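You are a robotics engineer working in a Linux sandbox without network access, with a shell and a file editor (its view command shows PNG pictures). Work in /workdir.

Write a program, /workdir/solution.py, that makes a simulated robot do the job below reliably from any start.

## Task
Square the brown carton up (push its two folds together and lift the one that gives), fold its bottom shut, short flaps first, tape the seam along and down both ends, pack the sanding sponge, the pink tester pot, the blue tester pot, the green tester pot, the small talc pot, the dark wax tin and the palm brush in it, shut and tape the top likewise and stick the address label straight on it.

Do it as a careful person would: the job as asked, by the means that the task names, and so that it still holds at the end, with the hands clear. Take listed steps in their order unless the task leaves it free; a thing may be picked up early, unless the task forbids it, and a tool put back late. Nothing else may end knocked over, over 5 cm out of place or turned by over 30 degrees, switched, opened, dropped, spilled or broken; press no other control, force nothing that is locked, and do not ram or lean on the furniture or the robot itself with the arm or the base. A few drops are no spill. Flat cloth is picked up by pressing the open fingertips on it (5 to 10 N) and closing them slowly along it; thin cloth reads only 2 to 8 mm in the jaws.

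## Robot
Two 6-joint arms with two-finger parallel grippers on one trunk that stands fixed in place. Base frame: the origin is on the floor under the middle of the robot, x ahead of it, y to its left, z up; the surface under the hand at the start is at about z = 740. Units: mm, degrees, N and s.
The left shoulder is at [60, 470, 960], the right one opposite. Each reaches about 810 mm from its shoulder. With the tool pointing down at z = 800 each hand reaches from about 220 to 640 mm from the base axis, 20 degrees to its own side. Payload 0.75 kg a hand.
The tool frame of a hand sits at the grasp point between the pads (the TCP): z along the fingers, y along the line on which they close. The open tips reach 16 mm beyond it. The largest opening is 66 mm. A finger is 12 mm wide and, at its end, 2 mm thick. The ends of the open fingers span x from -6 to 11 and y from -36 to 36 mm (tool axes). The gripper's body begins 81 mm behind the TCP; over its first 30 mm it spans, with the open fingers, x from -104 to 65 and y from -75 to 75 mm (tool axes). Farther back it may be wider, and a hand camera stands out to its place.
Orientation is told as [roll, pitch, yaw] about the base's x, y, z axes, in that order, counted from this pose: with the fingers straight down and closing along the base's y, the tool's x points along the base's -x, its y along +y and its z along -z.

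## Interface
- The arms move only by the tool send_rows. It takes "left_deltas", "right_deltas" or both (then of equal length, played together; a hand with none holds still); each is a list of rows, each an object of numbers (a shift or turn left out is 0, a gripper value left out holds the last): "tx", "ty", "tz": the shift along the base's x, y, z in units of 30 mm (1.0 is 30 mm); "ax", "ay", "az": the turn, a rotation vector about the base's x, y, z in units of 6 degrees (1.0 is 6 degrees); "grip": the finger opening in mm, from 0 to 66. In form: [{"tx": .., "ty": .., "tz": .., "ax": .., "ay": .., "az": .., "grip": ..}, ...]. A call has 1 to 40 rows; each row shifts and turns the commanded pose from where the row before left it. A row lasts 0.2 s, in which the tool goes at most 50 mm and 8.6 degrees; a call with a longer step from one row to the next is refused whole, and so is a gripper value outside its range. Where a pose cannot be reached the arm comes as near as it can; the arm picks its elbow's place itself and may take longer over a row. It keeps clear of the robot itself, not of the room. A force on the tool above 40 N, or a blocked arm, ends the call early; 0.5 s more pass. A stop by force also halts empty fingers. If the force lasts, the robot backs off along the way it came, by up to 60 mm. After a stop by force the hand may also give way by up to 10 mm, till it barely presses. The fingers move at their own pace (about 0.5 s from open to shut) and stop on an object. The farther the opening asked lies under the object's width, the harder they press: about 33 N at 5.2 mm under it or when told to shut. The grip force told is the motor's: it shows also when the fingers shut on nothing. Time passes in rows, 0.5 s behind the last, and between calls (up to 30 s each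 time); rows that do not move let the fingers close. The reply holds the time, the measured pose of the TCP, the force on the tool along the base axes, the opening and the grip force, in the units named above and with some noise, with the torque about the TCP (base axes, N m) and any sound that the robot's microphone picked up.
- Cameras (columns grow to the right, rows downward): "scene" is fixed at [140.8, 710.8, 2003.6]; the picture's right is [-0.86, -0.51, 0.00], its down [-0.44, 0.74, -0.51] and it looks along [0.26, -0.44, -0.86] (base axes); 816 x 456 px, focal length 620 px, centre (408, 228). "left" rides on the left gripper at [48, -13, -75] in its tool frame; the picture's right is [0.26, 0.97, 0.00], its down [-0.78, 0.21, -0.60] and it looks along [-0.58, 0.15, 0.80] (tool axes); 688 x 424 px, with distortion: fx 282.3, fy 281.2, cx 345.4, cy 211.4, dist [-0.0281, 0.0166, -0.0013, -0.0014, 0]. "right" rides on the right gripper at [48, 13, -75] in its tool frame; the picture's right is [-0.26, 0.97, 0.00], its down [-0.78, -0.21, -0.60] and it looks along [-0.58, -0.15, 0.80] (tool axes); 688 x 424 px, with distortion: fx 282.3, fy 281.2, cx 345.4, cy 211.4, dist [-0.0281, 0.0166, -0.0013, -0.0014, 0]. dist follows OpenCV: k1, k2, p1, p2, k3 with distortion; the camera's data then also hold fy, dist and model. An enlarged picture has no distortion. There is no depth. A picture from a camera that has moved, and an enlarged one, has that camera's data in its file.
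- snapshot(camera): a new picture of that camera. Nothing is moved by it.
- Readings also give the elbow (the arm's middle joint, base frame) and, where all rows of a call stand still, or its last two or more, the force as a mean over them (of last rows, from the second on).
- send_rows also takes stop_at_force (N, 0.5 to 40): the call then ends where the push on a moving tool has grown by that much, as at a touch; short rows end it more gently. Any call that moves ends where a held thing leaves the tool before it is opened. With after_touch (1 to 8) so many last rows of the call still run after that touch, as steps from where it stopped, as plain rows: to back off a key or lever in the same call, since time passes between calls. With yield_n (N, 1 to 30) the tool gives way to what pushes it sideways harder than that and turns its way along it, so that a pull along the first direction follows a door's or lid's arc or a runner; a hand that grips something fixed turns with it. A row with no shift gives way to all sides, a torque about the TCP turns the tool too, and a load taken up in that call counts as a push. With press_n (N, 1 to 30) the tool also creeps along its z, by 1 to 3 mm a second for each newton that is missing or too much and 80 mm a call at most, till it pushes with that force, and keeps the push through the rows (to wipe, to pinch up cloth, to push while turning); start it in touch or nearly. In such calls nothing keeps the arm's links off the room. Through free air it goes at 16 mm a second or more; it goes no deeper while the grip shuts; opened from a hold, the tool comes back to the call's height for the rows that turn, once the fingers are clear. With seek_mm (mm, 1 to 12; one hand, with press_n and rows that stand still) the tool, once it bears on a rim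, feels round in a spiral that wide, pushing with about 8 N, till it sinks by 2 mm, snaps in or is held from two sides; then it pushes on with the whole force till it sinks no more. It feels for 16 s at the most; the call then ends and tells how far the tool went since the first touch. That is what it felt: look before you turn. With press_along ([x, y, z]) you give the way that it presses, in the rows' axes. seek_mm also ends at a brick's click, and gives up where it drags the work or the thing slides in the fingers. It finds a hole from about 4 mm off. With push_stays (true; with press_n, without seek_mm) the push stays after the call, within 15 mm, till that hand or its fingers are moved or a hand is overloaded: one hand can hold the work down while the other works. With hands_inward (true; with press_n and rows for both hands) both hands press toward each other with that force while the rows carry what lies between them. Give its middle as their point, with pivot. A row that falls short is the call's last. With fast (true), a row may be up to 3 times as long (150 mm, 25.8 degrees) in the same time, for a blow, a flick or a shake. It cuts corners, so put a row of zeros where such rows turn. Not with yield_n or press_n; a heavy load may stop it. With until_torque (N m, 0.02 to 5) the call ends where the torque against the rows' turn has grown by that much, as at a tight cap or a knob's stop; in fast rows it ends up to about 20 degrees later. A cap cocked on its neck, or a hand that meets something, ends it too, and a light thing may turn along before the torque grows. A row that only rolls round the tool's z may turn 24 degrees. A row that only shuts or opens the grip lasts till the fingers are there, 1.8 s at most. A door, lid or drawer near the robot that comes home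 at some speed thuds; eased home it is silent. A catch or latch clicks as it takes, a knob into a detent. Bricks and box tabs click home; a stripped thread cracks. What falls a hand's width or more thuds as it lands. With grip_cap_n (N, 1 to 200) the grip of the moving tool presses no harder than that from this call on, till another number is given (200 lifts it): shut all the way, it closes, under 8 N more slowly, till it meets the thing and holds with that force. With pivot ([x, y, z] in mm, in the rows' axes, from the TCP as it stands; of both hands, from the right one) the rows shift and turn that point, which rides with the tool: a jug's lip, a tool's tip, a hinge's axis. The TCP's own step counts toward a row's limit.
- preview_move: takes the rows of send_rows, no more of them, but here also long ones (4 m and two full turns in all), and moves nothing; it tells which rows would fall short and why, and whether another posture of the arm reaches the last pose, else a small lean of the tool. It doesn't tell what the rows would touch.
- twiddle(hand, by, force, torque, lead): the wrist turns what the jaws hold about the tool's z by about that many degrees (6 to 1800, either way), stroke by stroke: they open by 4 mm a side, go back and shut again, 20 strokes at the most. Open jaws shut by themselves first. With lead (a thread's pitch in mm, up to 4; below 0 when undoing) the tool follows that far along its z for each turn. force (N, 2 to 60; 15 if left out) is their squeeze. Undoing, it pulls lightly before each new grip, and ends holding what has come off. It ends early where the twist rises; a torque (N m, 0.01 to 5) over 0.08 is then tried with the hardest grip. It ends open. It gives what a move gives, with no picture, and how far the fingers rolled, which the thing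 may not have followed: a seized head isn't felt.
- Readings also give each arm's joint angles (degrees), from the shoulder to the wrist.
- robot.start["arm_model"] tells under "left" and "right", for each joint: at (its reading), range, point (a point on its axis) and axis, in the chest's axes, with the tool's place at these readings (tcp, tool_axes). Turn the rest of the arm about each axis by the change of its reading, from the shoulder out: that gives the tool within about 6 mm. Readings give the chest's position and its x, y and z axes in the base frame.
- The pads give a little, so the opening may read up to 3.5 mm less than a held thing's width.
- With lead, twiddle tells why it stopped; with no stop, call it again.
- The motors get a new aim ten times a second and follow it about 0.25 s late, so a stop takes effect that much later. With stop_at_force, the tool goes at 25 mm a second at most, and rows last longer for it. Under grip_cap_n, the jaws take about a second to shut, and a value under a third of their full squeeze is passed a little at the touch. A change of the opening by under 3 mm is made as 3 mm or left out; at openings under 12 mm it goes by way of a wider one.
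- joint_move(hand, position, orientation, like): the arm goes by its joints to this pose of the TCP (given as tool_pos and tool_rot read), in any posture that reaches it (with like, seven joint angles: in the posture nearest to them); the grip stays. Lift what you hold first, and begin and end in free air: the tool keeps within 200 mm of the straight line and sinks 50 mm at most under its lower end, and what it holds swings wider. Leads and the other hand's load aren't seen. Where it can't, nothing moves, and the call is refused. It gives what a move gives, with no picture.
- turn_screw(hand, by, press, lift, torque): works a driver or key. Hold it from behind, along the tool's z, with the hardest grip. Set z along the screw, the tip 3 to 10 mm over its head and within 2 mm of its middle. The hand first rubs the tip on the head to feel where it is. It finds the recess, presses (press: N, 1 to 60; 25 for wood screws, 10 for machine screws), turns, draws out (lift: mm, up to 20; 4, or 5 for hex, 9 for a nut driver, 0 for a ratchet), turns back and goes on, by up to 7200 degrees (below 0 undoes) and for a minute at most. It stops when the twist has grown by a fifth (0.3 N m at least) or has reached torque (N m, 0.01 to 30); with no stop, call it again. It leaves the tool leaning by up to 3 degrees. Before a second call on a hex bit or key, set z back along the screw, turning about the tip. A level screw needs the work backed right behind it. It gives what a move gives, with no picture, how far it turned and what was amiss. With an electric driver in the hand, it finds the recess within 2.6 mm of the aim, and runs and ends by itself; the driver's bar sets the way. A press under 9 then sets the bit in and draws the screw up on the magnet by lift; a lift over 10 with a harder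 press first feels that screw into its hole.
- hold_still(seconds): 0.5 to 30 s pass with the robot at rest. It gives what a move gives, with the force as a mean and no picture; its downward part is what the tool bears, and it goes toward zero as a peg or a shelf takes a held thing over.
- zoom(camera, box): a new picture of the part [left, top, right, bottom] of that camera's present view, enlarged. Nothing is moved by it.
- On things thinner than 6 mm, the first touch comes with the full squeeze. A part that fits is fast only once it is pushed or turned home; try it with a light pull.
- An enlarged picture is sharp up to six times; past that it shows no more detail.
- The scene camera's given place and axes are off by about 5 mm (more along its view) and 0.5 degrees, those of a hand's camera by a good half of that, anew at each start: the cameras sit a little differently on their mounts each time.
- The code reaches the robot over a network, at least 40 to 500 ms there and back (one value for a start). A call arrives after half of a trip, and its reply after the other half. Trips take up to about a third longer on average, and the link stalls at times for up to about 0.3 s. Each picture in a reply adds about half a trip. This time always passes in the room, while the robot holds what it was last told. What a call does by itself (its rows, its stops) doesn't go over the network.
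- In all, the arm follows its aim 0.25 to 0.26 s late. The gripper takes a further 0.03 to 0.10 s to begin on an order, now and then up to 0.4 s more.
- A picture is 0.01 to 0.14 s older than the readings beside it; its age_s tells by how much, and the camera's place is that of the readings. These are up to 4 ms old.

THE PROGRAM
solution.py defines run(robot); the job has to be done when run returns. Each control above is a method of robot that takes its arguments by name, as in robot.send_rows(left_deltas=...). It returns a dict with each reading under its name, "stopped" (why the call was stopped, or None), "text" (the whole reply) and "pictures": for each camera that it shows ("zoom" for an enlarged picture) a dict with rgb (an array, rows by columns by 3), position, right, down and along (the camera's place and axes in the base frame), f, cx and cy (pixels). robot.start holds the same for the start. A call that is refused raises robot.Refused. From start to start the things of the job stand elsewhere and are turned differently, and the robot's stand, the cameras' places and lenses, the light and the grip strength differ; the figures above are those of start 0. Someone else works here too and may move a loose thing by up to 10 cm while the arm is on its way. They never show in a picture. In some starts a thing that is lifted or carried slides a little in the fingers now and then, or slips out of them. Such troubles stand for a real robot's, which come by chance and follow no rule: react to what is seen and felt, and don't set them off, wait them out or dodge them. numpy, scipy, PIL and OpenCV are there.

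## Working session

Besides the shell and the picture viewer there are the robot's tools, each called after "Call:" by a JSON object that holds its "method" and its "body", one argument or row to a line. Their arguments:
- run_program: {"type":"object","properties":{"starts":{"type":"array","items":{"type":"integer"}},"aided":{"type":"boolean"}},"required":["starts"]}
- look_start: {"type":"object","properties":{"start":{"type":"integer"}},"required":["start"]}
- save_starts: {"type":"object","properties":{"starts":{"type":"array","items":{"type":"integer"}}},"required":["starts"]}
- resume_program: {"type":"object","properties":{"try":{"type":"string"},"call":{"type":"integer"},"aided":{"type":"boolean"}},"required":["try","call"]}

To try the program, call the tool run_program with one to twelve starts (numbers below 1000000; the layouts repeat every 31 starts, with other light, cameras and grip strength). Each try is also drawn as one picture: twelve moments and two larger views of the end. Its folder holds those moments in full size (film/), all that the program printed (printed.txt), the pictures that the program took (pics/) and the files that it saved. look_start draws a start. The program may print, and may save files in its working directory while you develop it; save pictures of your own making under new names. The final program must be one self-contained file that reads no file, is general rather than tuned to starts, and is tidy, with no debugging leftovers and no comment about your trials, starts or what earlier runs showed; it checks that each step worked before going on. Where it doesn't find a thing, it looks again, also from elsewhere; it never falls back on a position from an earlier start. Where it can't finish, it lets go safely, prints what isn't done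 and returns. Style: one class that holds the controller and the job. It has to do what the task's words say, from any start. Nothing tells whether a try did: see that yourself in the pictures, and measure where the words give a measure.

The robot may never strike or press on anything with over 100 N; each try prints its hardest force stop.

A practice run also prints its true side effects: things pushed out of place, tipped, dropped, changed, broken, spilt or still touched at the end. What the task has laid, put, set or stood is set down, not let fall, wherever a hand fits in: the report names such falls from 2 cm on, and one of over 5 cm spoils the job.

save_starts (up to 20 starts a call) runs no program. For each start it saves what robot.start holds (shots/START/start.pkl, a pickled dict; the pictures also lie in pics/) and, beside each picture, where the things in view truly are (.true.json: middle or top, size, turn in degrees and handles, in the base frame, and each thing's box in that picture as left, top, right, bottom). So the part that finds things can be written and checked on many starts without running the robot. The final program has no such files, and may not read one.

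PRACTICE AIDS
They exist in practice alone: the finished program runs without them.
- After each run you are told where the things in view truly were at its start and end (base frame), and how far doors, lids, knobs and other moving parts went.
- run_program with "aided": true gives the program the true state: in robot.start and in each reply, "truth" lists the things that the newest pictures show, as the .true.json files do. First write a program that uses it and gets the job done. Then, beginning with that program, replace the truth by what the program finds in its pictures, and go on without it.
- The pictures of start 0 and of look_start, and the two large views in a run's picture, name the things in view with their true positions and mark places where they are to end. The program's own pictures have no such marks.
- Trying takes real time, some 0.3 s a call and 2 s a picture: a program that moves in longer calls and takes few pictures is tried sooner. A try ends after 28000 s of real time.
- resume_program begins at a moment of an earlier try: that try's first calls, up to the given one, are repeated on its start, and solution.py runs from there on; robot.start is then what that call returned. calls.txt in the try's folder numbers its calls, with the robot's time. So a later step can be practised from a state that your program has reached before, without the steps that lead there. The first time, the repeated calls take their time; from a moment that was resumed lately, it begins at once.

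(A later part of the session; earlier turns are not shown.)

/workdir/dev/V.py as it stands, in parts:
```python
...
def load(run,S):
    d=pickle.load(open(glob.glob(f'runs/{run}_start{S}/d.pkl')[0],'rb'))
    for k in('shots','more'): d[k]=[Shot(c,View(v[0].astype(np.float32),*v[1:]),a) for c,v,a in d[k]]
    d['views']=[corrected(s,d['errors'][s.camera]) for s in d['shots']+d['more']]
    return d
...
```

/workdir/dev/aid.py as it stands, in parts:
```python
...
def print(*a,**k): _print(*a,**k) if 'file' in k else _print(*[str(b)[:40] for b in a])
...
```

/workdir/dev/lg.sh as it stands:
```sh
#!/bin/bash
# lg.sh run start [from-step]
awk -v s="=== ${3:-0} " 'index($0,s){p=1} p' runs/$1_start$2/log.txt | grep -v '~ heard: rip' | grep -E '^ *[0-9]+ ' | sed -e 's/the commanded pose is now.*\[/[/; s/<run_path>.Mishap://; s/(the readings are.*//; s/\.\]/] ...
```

```bash
cd /workdir; grep -n "def gun_solids" -A14 src/d_find.py; python3 - <<'E'
import glob,cv2,numpy as np,json
def pic(r,t):
    L=[f for f in sorted(glob.glob(f'runs/{r}/pics/*.png')) if '/000_' not in f]; return L[t-1]
ims=[]
for r,t,box in (('085_start10',78,(360,200,660,456)),('085_start10',110,(360,200,660,456)),('085_start10',111,(360,200,660,456))):
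    f=pic(r,t); im=cv2.imread(f); print(f,im.shape, glob.glob(f[:-4]+'*'))
    k=im.shape[1]/816; b=[int(x*k) for x in box]; ims.append(cv2.resize(im[b[1]:b[3],b[0]:b[2]],(600,512),interpolation=cv2.INTER_CUBIC))
for r,t in (('085_start18',72),('085_start1',84),('085_start17',88)):
    f=pic(r,t); im=cv2.imread(f); ims.append(cv2.resize(im[:, int(im.shape[1]*.2):int(im.shape[1]*.85)],(600,512)))
cv2.imwrite('tmp/m.png',np.vstack([np.hstack(ims[:3]),np.hstack(ims[3:])]))
E
```

```text
112:def gun_solids(roller, frame):
113-    """The gun's roll and handle."""
114-    return [roller + solid @ frame.T for solid in (cylinder(GUN_ROLL - 25 * EZ, 53.6, 50.0), cuboid(GUN_HANDLE, 64 * EX, 9.2 * EY, 16 * EZ))]
115-
116-
117-def spot_gun(views, middle, half):
118-    """The gun's roller as it lies, by the red of its hub and handle."""
119-    points, plan = ground_plan(views, middle, half, ROLLER_HEIGHT + 25)
120-    red = hued(plan, 25, 0.3)
121-    ahead, aside = (GUN_HANDLE - GUN_ROLL)[:2]
122-    hub = disc(red, 0, 36) - disc(red, 42, 54)
123-    place, yaw, score = best_of(points, lambda yaw: (hub + cover(red, 200, lambda a, b: (np.abs(a - ahead) < 60) & (np.abs(b - aside) < 12), yaw)) / 2,
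124-                                np.arange(-180, 180, 4))
125-    return fit_gun(views, place, yaw)._replace(score=score)
126-
runs/085_start10/pics/248_zoom.png (456, 816, 3) ['runs/085_start10/pics/248_zoom.png', 'runs/085_start10/pics/248_zoom.json']
runs/085_start10/pics/346_zoom.png (456, 816, 3) ['runs/085_start10/pics/346_zoom.png', 'runs/085_start10/pics/346_zoom.json']
runs/085_start10/pics/350_zoom.png (456, 816, 3) ['runs/085_start10/pics/350_zoom.json', 'runs/085_start10/pics/350_zoom.png']
```

View /workdir/tmp/m.png

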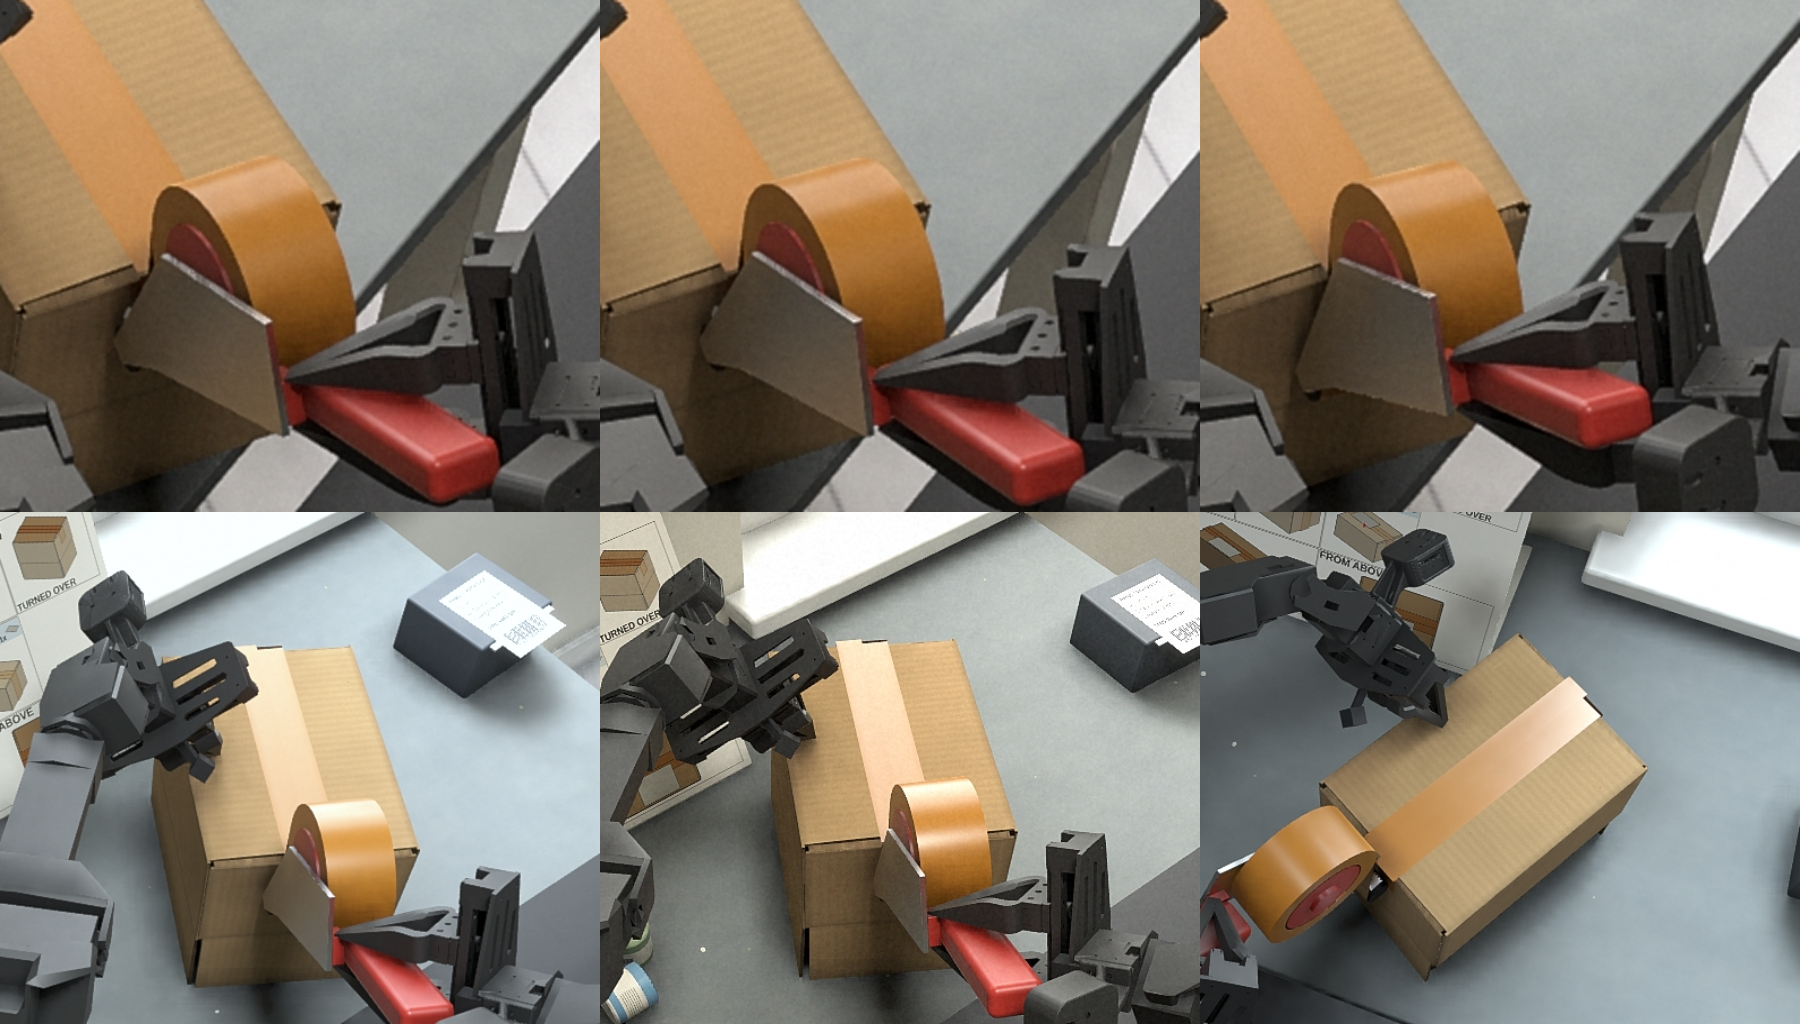

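```bash
cd /workdir; python3 - <<'E'
exec(open('dev/V.py').read())
for S in (10,18,12,15,14,1,8):
    f=sorted(glob.glob(f'runs/085_start{S}/v*_gauge.pkl'))[0]; d=pickle.load(open(f,'rb'))
    print(S,d['truth']['red tape gun'], [k for k in d['truth'] if 'gun' in k or 'tape' in k or 'roll' in k])
E
grep -E 'cal ' runs/085_start{10,12,18,15}/log.txt | cut -c1-200; grep -- '--- gun' runs/085_start10/log.txt; dev/lg.sh 084 10 4 | grep -E 'roller|taped|tape seen' | cut -c1-160; cat dev/mk.py
```

```text
10 {'name': 'red tape gun', 'centre': [547.0, -126.0, 1050.0], 'size': [307.0, 125.0, 58.0], 'yaw': -17.0, 'tilt': 92, 'foot_top_z': [887.0, 1214.0], 'handles': [[515.0, -113.0, 1139.0]]} ['red tape gun']
18 {'name': 'red tape gun', 'centre': [550.0, -135.0, 1046.0], 'size': [307.0, 125.0, 58.0], 'yaw': -13.0, 'tilt': 93, 'foot_top_z': [883.0, 1210.0], 'handles': [[519.0, -123.0, 1135.0]]} ['red tape gun']
12 {'name': 'red tape gun', 'centre': [544.0, -78.0, 1045.0], 'size': [307.0, 125.0, 58.0], 'yaw': 8.0, 'tilt': 97, 'foot_top_z': [881.0, 1210.0], 'handles': [[508.0, -74.0, 1133.0]]} ['red tape gun']
15 {'name': 'red tape gun', 'centre': [539.0, -78.0, 1047.0], 'size': [307.0, 125.0, 58.0], 'yaw': 11.0, 'tilt': 98, 'foot_top_z': [882.0, 1211.0], 'handles': [[503.0, -75.0, 1135.0]]} ['red tape gun']
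14 {'name': 'red tape gun', 'centre': [562.0, -68.0, 1046.0], 'size': [307.0, 125.0, 58.0], 'yaw': 14.0, 'tilt': 98, 'foot_top_z': [882.0, 1211.0], 'handles': [[527.0, -66.0, 1134.0]]} ['red tape gun']
1 {'name': 'red tape gun', 'centre': [557.0, -129.0, 1050.0], 'size': [307.0, 125.0, 58.0], 'yaw': -24.0, 'tilt': 91, 'foot_top_z': [887.0, 1212.0], 'handles': [[526.0, -114.0, 1138.0]]} ['red tape gun']
8 {'name': 'red tape gun', 'centre': [553.0, -65.0, 1043.0], 'size': [307.0, 125.0, 58.0], 'yaw': -10.0, 'tilt': 93, 'foot_top_z': [880.0, 1207.0], 'handles': [[520.0, -55.0, 1132.0]]} ['red tape gun']
runs/085_start10/log.txt:  77 cal [404.6  16.8 -76.3] off [-2.5 -1.8] L [ 0.6  0.1  0.1 -1.3 -0.4 -0.7] R [ 0.3  0.3  0.  -0.4 -0.9  0.3] 33442302022324334434434
runs/085_start12/log.txt:  75 cal [436.3  54.4 -85.1] off [-3.3 -0.1] L [-0.8 -0.1  0.   1.6  1.1 -0.2] R [ 2.   0.2  0.2 -4.6 -1.6 -2.4] 55230432223505555354455
runs/085_start18/log.txt:  88 cal [427.  -31.3 -89. ] off [2.1 2.5] L [ 1.4  0.4 -0.1 -3.9 -2.  -1. ] R [ 0.6 -0.1  0.  -1.4 -1.3  0.8] 54342302034525240464545
runs/085_start15/log.txt:  97 cal [433.7  54.5 -74.3] off [ 2.7 -6.2] L [ 0.6 -0.2 -0.2  0.1 -1.3 -4.4] R [ 0.7  0.4 -0.2 -3.3 -0.6  2.3] 34033322234323252493453
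 351 --- gun: call 162
 497 --- gun: call 256
 392 gauged roller [161 21 -43] err [-0 -1 0] F [-6 -12 -8]
 399 press roller [117 1 -59] err [-2 1 -7] F [12 15 -0]
 406 above roller [101 1 27] err [0 1 0] F [7 18 4]
 408 landed roller [100 1 10] err [1 -2 -2] F [3 7 3]
 411 50 roller [56 1 9] err [6 -4 -3] F [3 9 11]
 429 -95 roller [-101 -3 4] err [-6 -7 -10] F [3 -3 2]
 434 past roller [-138 -0 11] err [2 -0 -2] F [-5 6 -0]
 440 below roller [-129 4 -16] err [2 4 -6] F [-18 16 -4]
 446 down roller [-116 3 -55] err [7 3 -4] F [-16 14 -5]
 455 off roller [-170 0 48] err [0 0 2] F [4 -6 -10]
 481 taped True ['rip', 'rip', 'rip', 'rip', 'rip', 'rip', 'rip', 'rip', 'rip', 'rip', 'snap']
 487 tape seen [0.2 0 nan]
 542 gauged roller [166 14 -47] err [1 -1 -1] F [-5 -12 -8]
 548 press roller [121 1 -59] err [-0 1 -7] F [12 16 -0]
 555 above roller [102 0 27] err [0 0 -0] F [2 5 -6]
 557 landed roller [99 2 11] err [-0 -1 -2] F [6 14 7]
 560 50 roller [53 3 11] err [3 -2 -2] F [3 9 13]
 577 -95 roller [-101 -1 5] err [-6 -5 -10] F [10 -12 -3]
 582 past roller [-140 1 16] err [-1 1 1] F [3 -4 -3]
 590 below roller [-125 2 -15] err [2 2 -8] F [-21 19 -4]
 596 down roller [-115 2 -58] err [2 2 -8] F [-18 17 -4]
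 605 off roller [-169 -1 47] err [2 -1 -0] F [9 -14 -13]
 631 taped False ['rip', 'rip', 'rip', 'rip', 'rip', 'rip', 'rip', 'rip', 'rip', 'rip', 'snap']
 637 tape seen [0.2 0.2 nan]
 693 gauged roller [164 19 -48] err [1 -1 -1] F [-6 -12 -7]
 700 press roller [120 1 -60] err [-3 1 -8] F [12 17 -1]
 707 above roller [100 -0 27] err [-1 -0 -0] F [7 18 3]
 709 landed roller [100 1 11] err [-0 -1 -2] F [1 0 -1]
 712 50 roller [53 2 10] err [3 -3 -3] F [3 10 11]
 729 -95 roller [-103 -2 3] err [-8 -6 -11] F [6 -10 -2]
 734 past roller [-138 -1 10] err [2 -1 -4] F [-10 13 -1]
 742 below roller [-119 1 -17] err [3 1 -9] F [-21 20 -4]
 748 down roller [-113 2 -57] err [3 2 -7] F [-16 13 -5]
 757 off roller [-160 -19 20] err [9 -17 -24] F [4 -9 -10]
 791 taped True ['rip', 'rip', 'rip', 'rip', 'rip', 'rip', 'rip', 'rip', 'snap']
 798 tape seen [0.2 0.2 nan]
1285 gauged roller [163 21 -43] err [1 1 0] F [-7 -12 -6]
1292 press roller [118 1 -61] err [-2 1 -9] F [14 15 -5]
1299 above roller [101 -1 26] err [0 -1 -1] F [7 13 -4]
1301 landed roller [98 -0 8] err [-0 -3 -4] F [3 5 1]
1304 50 roller [56 1 8] err [6 -4 -5] F [4 8 6]
1322 -95 roller [-101 -4 3] err [-6 -7 -10] F [5 -10 1]
1326 past roller [-139 1 11] err [1 1 -2] F [-0 -0 -2]
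1333 below roller [-128 1 -18] err [3 1 -8] F [-15 14 -8]
1339 down roller [-117 1 -60] err [6 1 -8] F [-12 13 -8]
1348 off roller [-168 -1 39] err [2 -1 -6] F [-2 4 -10]
1375 taped True ['rip', 'rip', 'rip', 'rip', 'rip', 'rip', 'rip', 'rip', 'rip', 'rip', 'snap', 'rip', 'snap']
1381 tape seen [0.2 0.1 nan]
"""mk.py [last=N] [see=0] [from=run_start:tag,...] [exp=file]"""
import sys,glob,pickle,base64,ast
a=dict(k.split('=') for k in sys.argv[1:]); src=''.join(open(f).read() for f in sorted(glob.glob('src/[a-y]_*.py')))+open('dev/aid.py').read()
states=None
if 'from' in a:
    S=[pickle.load(open('runs/%s/state_%s.pkl'%tuple(k.split(':')),'rb')) for k in a['from'].split(',')]; states=base64.b64encode(pickle.dumps(S)).decode()
    print([(k,s['calls']) for k,s in zip(a['from'].split(','),S)])
src+=f"\nSTATES={states!r}\nDev.LAST={a.get('last',99)}; Dev.SEE={a.get('see',1)}; Dev.MAXFAIL={a.get('fails',3)}\n"
src+=open(a['exp']).read() if 'exp' in a else "def run(robot):\n    x=Dev(robot,%s,STATES); x.FIRST=x.number\n    try: x.work()\n    except Exception: x.dev_log(traceback.format_exc()[-700:])\n    x.dev_log('END real',time.time()-x.t0)\n"%a.get('sec',3600)
ast.parse(src); open('solution.py','w').write(src)
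```

```bash
cd /workdir; for s in 1 10 15 12; do sed -n '/gauged roller/,/off roller/p' runs/085_start$s/log.txt | awk '/heard/{$1="";$2="";$3=""; printf "<%s> ",$0; next} /!!/{next} {printf "%s(%s) ",$2,$(NF-7)}' ; echo; done; grep -h 'tape seen' runs/085_start{14,15,16,5}/log.txt; cat src/r_turn.py src/s_pack.py src/t_label.py
```

```text
gauged(TRUE) <   rip> press(TRUE) <   rip> <   rip> above(TRUE) landed(TRUE) <   rip, rip> 50(TRUE) <   rip, rip, rip, rip> -95(TRUE) <   rip> -115(TRUE) -130(TRUE) past(TRUE) ready(TRUE) <   rip> push(TRUE) below(TRUE) <   rip> -34(TRUE) <   rip> down(TRUE) <   snap> off(TRUE) 
gauged(159,-36) <   rip> press(135,-55) <   rip> <   rip> above(96,31) <   rip> landed(92,12) <   rip> 50(48,11) <   rip, rip, rip, rip> -95(-102,10) <   rip> -115(-145,-11) -130(-152,-14) past(-166,-14) ready(-150,-13) <   rip> push(-138,-20) below(-138,-21) -34(-138,-44) down(-138,-69) <   snap> off(-197,39) gauged(161,-38) <   rip> press(136,-55) <   rip> <   rip, rip> above(91,31) <   rip> landed(88,12) <   rip> 50(43,12) <   rip, rip, rip, rip> -95(-100,10) <   rip> -115(-121,10) -130(-149,-16) past(-167,-17) ready(-149,-10) push(-138,-18) below(-137,-22) -34(-137,-44) down(-139,-71) <   snap> off(-199,40) 
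gauged(TRUE) <   rip> press(TRUE) <   rip> <   rip, rip> above(TRUE) landed(TRUE) <   rip, rip> 50(TRUE) <   rip, rip, rip, rip> -95(-98,10) <   rip> -115(-121,9) -130(-149,-11) past(-164,-15) ready(-148,-10) <   rip> push(-138,-23) <   rip> below(-137,-32) <   rip> -34(-138,-52) down(-140,-74) <   snap> off(-191,45) 
gauged(TRUE) <   rip> press(TRUE) <   rip> <   rip> above(TRUE) <   rip> landed(TRUE) <   rip> 50(TRUE) <   rip, rip, rip, rip> -95(TRUE) -115(TRUE) -130(TRUE) past(TRUE) ready(TRUE) <   rip> push(TRUE) below(TRUE) -34(TRUE) <   rip> down(TRUE) <   snap> off(TRUE) 
 530 tape seen [0.2 0.2 nan]
 536 tape seen [0.2 0.2 nan]
 561 tape seen [0.2 0.2 nan]
 475 tape seen [0.2 0.2 nan]

    # ---- Turning over ----

    def turn_over(self):
        """Takes two opposite corners between the open fingers, rolls the carton over and sets it on its bottom."""
        if self.carton.rim[2] == UPRIGHT:
            return
        spot, last = self.work_spot(UPRIGHT), -80.0
        high, down = at_height(spot, 950), at_height(spot, TABLE + 78)
        rim, yaw = self.approach(lambda rim, yaw: shifted_way(corner_pinch(rim - 74.5 * EZ, yaw - bearing(CORNER), 0, 35, off=65), 30 * EZ), 50)
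        low, first = rim - 74.5 * EZ, yaw - bearing(CORNER)
        self.move(corner_pinch(low, first, 0, 25, off=45))
        self.settle(*HANDS)
        self.move(corner_pinch(low, first, 0, 25), corner_pinch(low, first, 0, 25, 14), step=6, rest=2)
        self.grip(12, left=40, right=40)
        self.dev_rep('pinched')
        self.set_down = self.lower_carton
        self.doubts = [{"rim": at_height(spot, INVERTED), "yaw": last + bearing(CORNER), "folds": np.full(4, 90.0)},
                       {"rim": spot, "yaw": last - bearing(CORNER), "folds": np.zeros(4)}]
        self.move(corner_pinch(low + 25 * EZ, first, 0, 25, 14), step=10)
        self.move(corner_pinch(high, last, 0, 0, 14), step=10)
        self.dev_see('up')
        for roll in (60, 120, 180):
            self.move(corner_pinch(high, last, roll, 0, 14), step=15)
        self.dev_see('180')
        self.move(corner_pinch(high - 60 * EZ, last, 180, 25, 14), corner_pinch(down + 15 * EZ, last, 180, 32, 14), step=10)
        self.move(corner_pinch(down - 10 * EZ, last, 180, 32, 12), step=4)
        self.set_down = None
        self.dev_see('down')
        self.move(corner_pinch(down - 10 * EZ, last, 180, 32), grips=dict.fromkeys(HANDS, 54), grip_cap_n=200)
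        self.move(corner_pinch(down, last, 180, 32, off=40), shifted_way(corner_pinch(down, last, 180, 45, off=75), 120 * EZ), step=15)
        self.expect(skew=90.0, **self.doubts[1])
        self.find_carton(self.doubts[0])
        if self.carton.rim[2] != UPRIGHT:
            raise Mishap("the carton is not on its bottom")

    # ---- Packing ----

    def spread_flaps(self):
        """Bends all four flaps of the upright carton outward to a funnel."""
        spot = self.carry_by_short_flaps()

        def both(fold, radius=50.0):
            return {hand: short_flap_grip(spot, -90, hand, fold, -20, radius) for hand in HANDS}

        self.move(both(-25), both(-50), step=10, rest=15)
        self.move(both(-24), step=10)
        self.grip(left=30, right=30)
        self.move(both(-24, 120), step=20)
        self.expect(folds=np.array([-24.0, -24.0, *self.carton.folds[2:]]))
        self.bend_long_flaps_out(55)

    def grasp_for(self, name, leans):
        """The left hand's best pose on one of the goods, with a lean among the given ones, and how easy it is."""
        good, found = GOODS[name], self.goods[name]

        def rated(turned, lean):
            tip = found.place - BITE * EZ + heading(turned) * (SPONGE_OFFSET if good.hue is None else 0)
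            frame = tilted(heading(turned), heading(turned + 90), lean, 0, 1)
            fingers = tip + np.outer([-38, 38], frame[:, 1])
            room = min(self.room_at(fingers, name).min(), block_distance(fingers, self.blocks["carton"]).min() + 4)
            ease = self.ease("left", [backed((tip + 40 * EZ, frame), 60), (tip, frame)], 0, ("goods", "carton", "arm"))
            body = self.clearance({"left": postures("left", (tip, frame))[0]}, "goods", "arm")
            return 0.5 * min(ease, 50) + 2 * min(room, 20) - 0.5 * abs(lean - leans[0]) + 3 * min(ease - 20, body, 0), ease, (tip, frame)

        turns = (found.yaw, found.yaw + 180) if good.hue is None else range(0, 360, 15)
        return max((rated(turned, lean) for turned in turns for lean in leans), key=lambda rating: rating[0])[1:]

    def pick(self, name, leans):
        """Lifts one of the goods with the left hand; gives its foot as seen from the fingertips."""
        good, confirmed = GOODS[name], False
        for _ in range(3):
            known, (_, grasp) = self.goods[name], self.grasp_for(name, leans)
            if margin(postures("left", grasp)[0]) < 0:
                raise Mishap(f"the {name} is out of reach")
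            self.swing({"left": backed(shifted(grasp, 40 * EZ), 40)}, {"left": 66})
            self.move({"left": shifted(grasp, 42 * EZ)})
            seen = spot_good(name, [self.view("left")], known.place, 60, self.may_hold_goods)
            self.dev_found(name, seen)
            clear = norm(seen.place - known.place) < 22 and seen.score > 0.2
            if clear or confirmed:
                break
            self.shift(left=50 * EZ)
            self.find_good(name)
            confirmed = norm(self.goods[name].place - known.place) < 8
        else:
            raise Mishap(f"the {name} is not where it seems to be")
        across, off = grasp[1][:, 1], (seen.place - known.place) * clear
        off = off if grasp[1][2, 2] < -0.85 else across * (off @ across)
        grasp, self.goods[name] = shifted(grasp, off), known._replace(place=known.place + off)
        self.move({"left": shifted(grasp, 27 * EZ)})
        self.settle("left")
        self.move({"left": grasp}, step=10)
        self.settle("left", tries=1)
        self.grip(18, left=0)
        tip, tool = self.pose("left")
        hold = tool.T @ (at_height(self.goods[name].place, TABLE) - tip) * [1, 0, 1]
        self.carried["left"] = [np.array([[*(hold + tool.T @ EZ * good.height / 2), 54.0 if good.hue is None else 36.0]])]
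        self.set_down = lambda: self.put_down(name, grasp)
        self.shift(left=110 * EZ)
        self.dev_rep(name, 'left')
        self.check_held(name)
        return hold

    def check_held(self, name):
        if self.gap("left") < 0.55 * GOODS[name].width:
            self.unburden()
            self.find_good(name)
            raise Mishap(f"the {name} is not in the hand")

    def put_down(self, name, grasp):
        """Stands what the left hand holds on the bench, with the hand at this pose."""
        self.swing({"left": shifted(grasp, 90 * EZ)})
        self.move({"left": shifted(grasp, 14 * EZ)}, step=15)
        self.settle("left")
        self.move({"left": shifted(grasp, -2 * EZ)}, step=4, rest=1)
        self.grip(left=GOODS[name].width + 10)
        self.unburden()
        self.move({"left": shifted(grasp, 35 * EZ)}, {"left": backed(shifted(grasp, 60 * EZ), 40)}, step=12)

    def draw_nearer(self, name):
        """Slides one of the goods toward the left shoulder under the fingertips."""
        top = self.goods[name].place
        pull = unit(at_height(SHOULDER["left"] - top, 0))
        self.hover_to_dab(top)
        self.move(dab(top + 10 * EZ), step=15)
        self.settle("left", tries=1)
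        self.move(dab(top - 2 * EZ, 5), dab(top - 2 * EZ + 70 * pull, 5), dab(top + 70 * pull + 90 * EZ), step=8)
        self.find_good(name)

    def relocate(self, name):
        """Moves one of the goods to a free place that the left hand reaches well."""
        leans = (10, -10, 25, -25, 38, -38, 50, -50)
        if GOODS[name].hue is None and self.grasp_for(name, leans)[0] < -8:
            self.draw_nearer(name)
        self.pick(name, leans)
        found, (tip, frame) = self.goods[name], shifted(self.planned("left"), -110 * EZ)
        places = np.array([(x, y, found.place[2]) for x in np.arange(max(self.bench[0, 0] + 45, 235), self.bench[1, 0] - 75, 12)
                           for y in np.arange(self.bench[1, 1] - 500, self.bench[1, 1] - 25, 12)])
        options = []
        for spin in range(0, 360, 30):
            parts = discs(name, Found(places, found.yaw + spin, 0))
            room = np.min([np.minimum(self.room_at(middles, name), 3 * (self.out_of_the_way(middles) - radius) + 20 + radius) - radius
                           for middles, radius in parts], axis=0)
            worth = np.minimum(room, 34) - 0.05 * np.abs(np.linalg.norm((places - SHOULDER["left"])[:, :2], axis=1) - 340)
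            for k in np.argsort(-worth)[:40:5]:
                pose = (places[k] + about_z(spin) @ (tip - found.place), about_z(spin) @ frame)
                fingers = pose[0] + np.outer([-1, 1], pose[1][:, 1]) * (GOODS[name].width / 2 + 10)
                ease = self.ease("left", [shifted(pose, 90 * EZ), pose], 0, ("goods", "arm"))
                options.append((worth[k] + 0.1 * min(ease, 50) + 3 * min(ease - 20, 0) + 2 * min(self.room_at(fingers, name).min() - 15, 0),
                                Found(places[k], found.yaw + spin, found.score), pose))
        _, self.goods[name], pose = max(options, key=lambda option: option[0])
        self.dev_log('relocate', name, found.place, self.goods[name].place, _)
        self.put_down(name, pose)

    def pack(self, name):
        good = GOODS[name]
        leans = good.lean + np.array([0, -10, 10])
        if self.grasp_for(name, leans)[0] < 14:
            self.relocate(name)
        hold = self.pick(name, leans)
        self.find_carton(hands=("right",))
        rim, yaw = self.carton[:2]
        u, v = level_axes(yaw)
        camera, across = level_axes(yaw + good.camera)
        inward = across * (-1 if (good.place[0] * u + good.place[1] * v) @ across > 0 else 1)
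        frame = tilted(camera, inward, good.lean, good.tilt, 1)

        def at(place, height):
            foot = at_height(rim + place[0] * u + place[1] * v, FLOOR + good.width / 2 * cos_sin(good.tilt)[1] + height)
            return {"left": (foot - frame @ hold, frame)}

        homeward = unit(at_height(SHOULDER["left"] - rim, 0))
        above = {"left": (at_height(at(good.entry, 110)["left"][0], 1000), turn(np.cross(EZ, homeward) * 15) @ frame)}
        self.swing(above)
        self.check_held(name)
        self.move(at(good.entry, 110), at(good.entry, 60), step=18)
        self.settle("left", tries=1)
        self.move(at(good.entry, 7), step=10)
        self.move(at(good.place, 6), at(good.place, 1), step=6)
        self.dev_rep('placed', 'left')
        self.grip(left=good.width + 8)
        self.unburden()
        del self.goods[name]
        self.move({"left": backed(at(good.place, 4)["left"], 30)}, step=8)
        self.move(at(good.entry, 110), above, step=18)
        self.dev_contents()

    def gather(self):
        """Pushes the tall goods together in the carton's middle with the open fingers."""
        self.find_carton(hands=("right",))
        u, v = level_axes(self.carton.yaw)

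        def at(along, z, lean):
            return {"left": (at_height(self.carton.rim + along * u, z), tilted(u, v, lean, 0, -1))}

        self.swing(at(-10, 990, -15), {"left": 58})
        self.move(at(-30, 890, 0), at(-80, 825, 24), step=18)
        self.settle("left", tries=1)
        self.move(at(-84, 768, 26), at(-46, 768, 8), at(-56, 775, 12), step=7)
        self.move(at(-45, 830, 5), at(-30, 890, 0), at(-10, 990, -15), step=18)
        self.dev_contents()
        self.find_carton()

    # ---- Labelling ----

    def label_plan(self):
        """The pitch and slant at which to nip the label, and the yaw along the seam at which to lay it."""
        def worth(pitch, slant, yaw):
            ahead, along = heading(self.label.yaw), heading(yaw)
            peeling = [label_grip(self.label.place - back * ahead + up * EZ, self.label.yaw, pitch, slant) for back, up in ((66, 0), (120, 70), (120, 120))]
            laying = [label_grip(self.carton.rim - back * along + up * EZ, yaw, 24, slant) for back, up in ((60, 18), (45, 80), (110, 40))]
            return min(25, self.ease("right", peeling, 1, ("goods", "feeder", "arm")) + 10,
                       self.ease("right", laying, 1, ("goods", "carton", "arm"))) - abs(slant) / 8 - pitch / 3

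        plan = max(product((25, 32, 39, 46), range(-45, 46, 5), (self.carton.yaw, self.carton.yaw + 180)), key=lambda plan: worth(*plan))
        self.dev_log('label plan', plan, worth(*plan))
        return plan

    def peel_label(self, pitch, slant):
        """Takes the label by the end that overhangs its feeder and draws it off."""
        middle, yaw, _ = self.label

        def nip(back, up=0.0):
            return {"right": label_grip(middle - (LABEL_HALF - 11 + back) * heading(yaw) + up * EZ, yaw, pitch, slant)}

        self.swing(nip(45, 60), {"right": 30}, posture=1)
        self.move(nip(28), step=15)
        self.settle("right")
        self.dev_see('before', middle, 120)
        self.move(nip(0), step=6)
        self.settle("right", tries=1)
        self.grip(right=0)
        self.dev_see('held', middle, 120)
        self.move(nip(35, 18), nip(75, 70), step=5)
        self.move(nip(75, 120), step=12)
        self.dev_see('peeled', middle + [-100, 0, 80], 170)

    def lay_label(self):
        """Lays the label, free end first, along the seam, presses that end on and lets go."""
        self.find_label(self.label.place)
        pitch, slant, yaw = self.label_plan()
        self.peel_label(pitch, slant)
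        ahead = heading(yaw)
        top = self.carton.rim + 3.5 * EZ - 0.5 * abs(slant) * ahead

        def nip(along, up):
            return {"right": label_grip(top + along * ahead + up * EZ, yaw, 24, slant)}

        self.swing(nip(-30, 130), posture=1)
        self.move(nip(-30, 75), step=15)
        self.settle("right")
        self.move(nip(-32, 50), nip(-38, 30), nip(-43, 14), step=6)
        self.dev_see('laid', top, 170)
        end = top + 35 * ahead
        self.hover_to_dab(end)
        self.move(dab(end), dab(end, 10), step=6, rest=2)
        self.dev_see('pressed', top, 170)
        self.grip(right=12)
        self.move(nip(-75, 12), step=4)
        self.move(nip(-110, 80))
        self.move(dab(end), dab(end + 20 * EZ), step=8)
        self.shift(left=70 * EZ + 110 * EY)
        self.park("left")
        self.park("right")
        self.hover_to_dab(top)
        for along in (5, -22, -48):
            self.dab_at(top + along * ahead)
        self.shift(left=70 * EZ + 60 * EY)

    def dab_at(self, point):
        self.move(dab(point + 20 * EZ), dab(point), dab(point, 8), dab(point), dab(point + 20 * EZ), step=8)

    def label_on_carton(self):
        """The label, if it lies on the carton's top."""
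        views = self.find_carton()
        top, frame = self.carton.rim + 3.5 * EZ, about_z(self.carton.yaw)
        found = spot_label(views, top, 150, self.carton.yaw)
        self.dev_label(views, found)
        return found if found.score > 0.25 and np.all(np.abs((found.place - top) @ frame)[:2] < CORNER - [45, 30]) else None

    def stick_label(self):
        """Lays the label on the carton and dabs it down all round."""
        found = self.label_on_carton()
        if found is None:
            self.lay_label()
            found = self.label_on_carton()
        if found is None:
            raise Mishap("the label is not on the carton")
        points = [found.place + about_z(found.yaw) @ [along, aside, 0]
                  for along, aside in ((-46, 0), (-46, 27), (0, 27), (46, 27), (46, 0), (46, -27), (0, -27), (-46, -27))]
        self.hover_to_dab(points[0])
        for point in points:
            self.dab_at(point)
        self.shift(left=70 * EZ + 60 * EY)
        self.dev_see('done', found.place, 170)
        if abs(found.yaw - self.carton.yaw) > 10:
            raise Mishap("the label is crooked")
```

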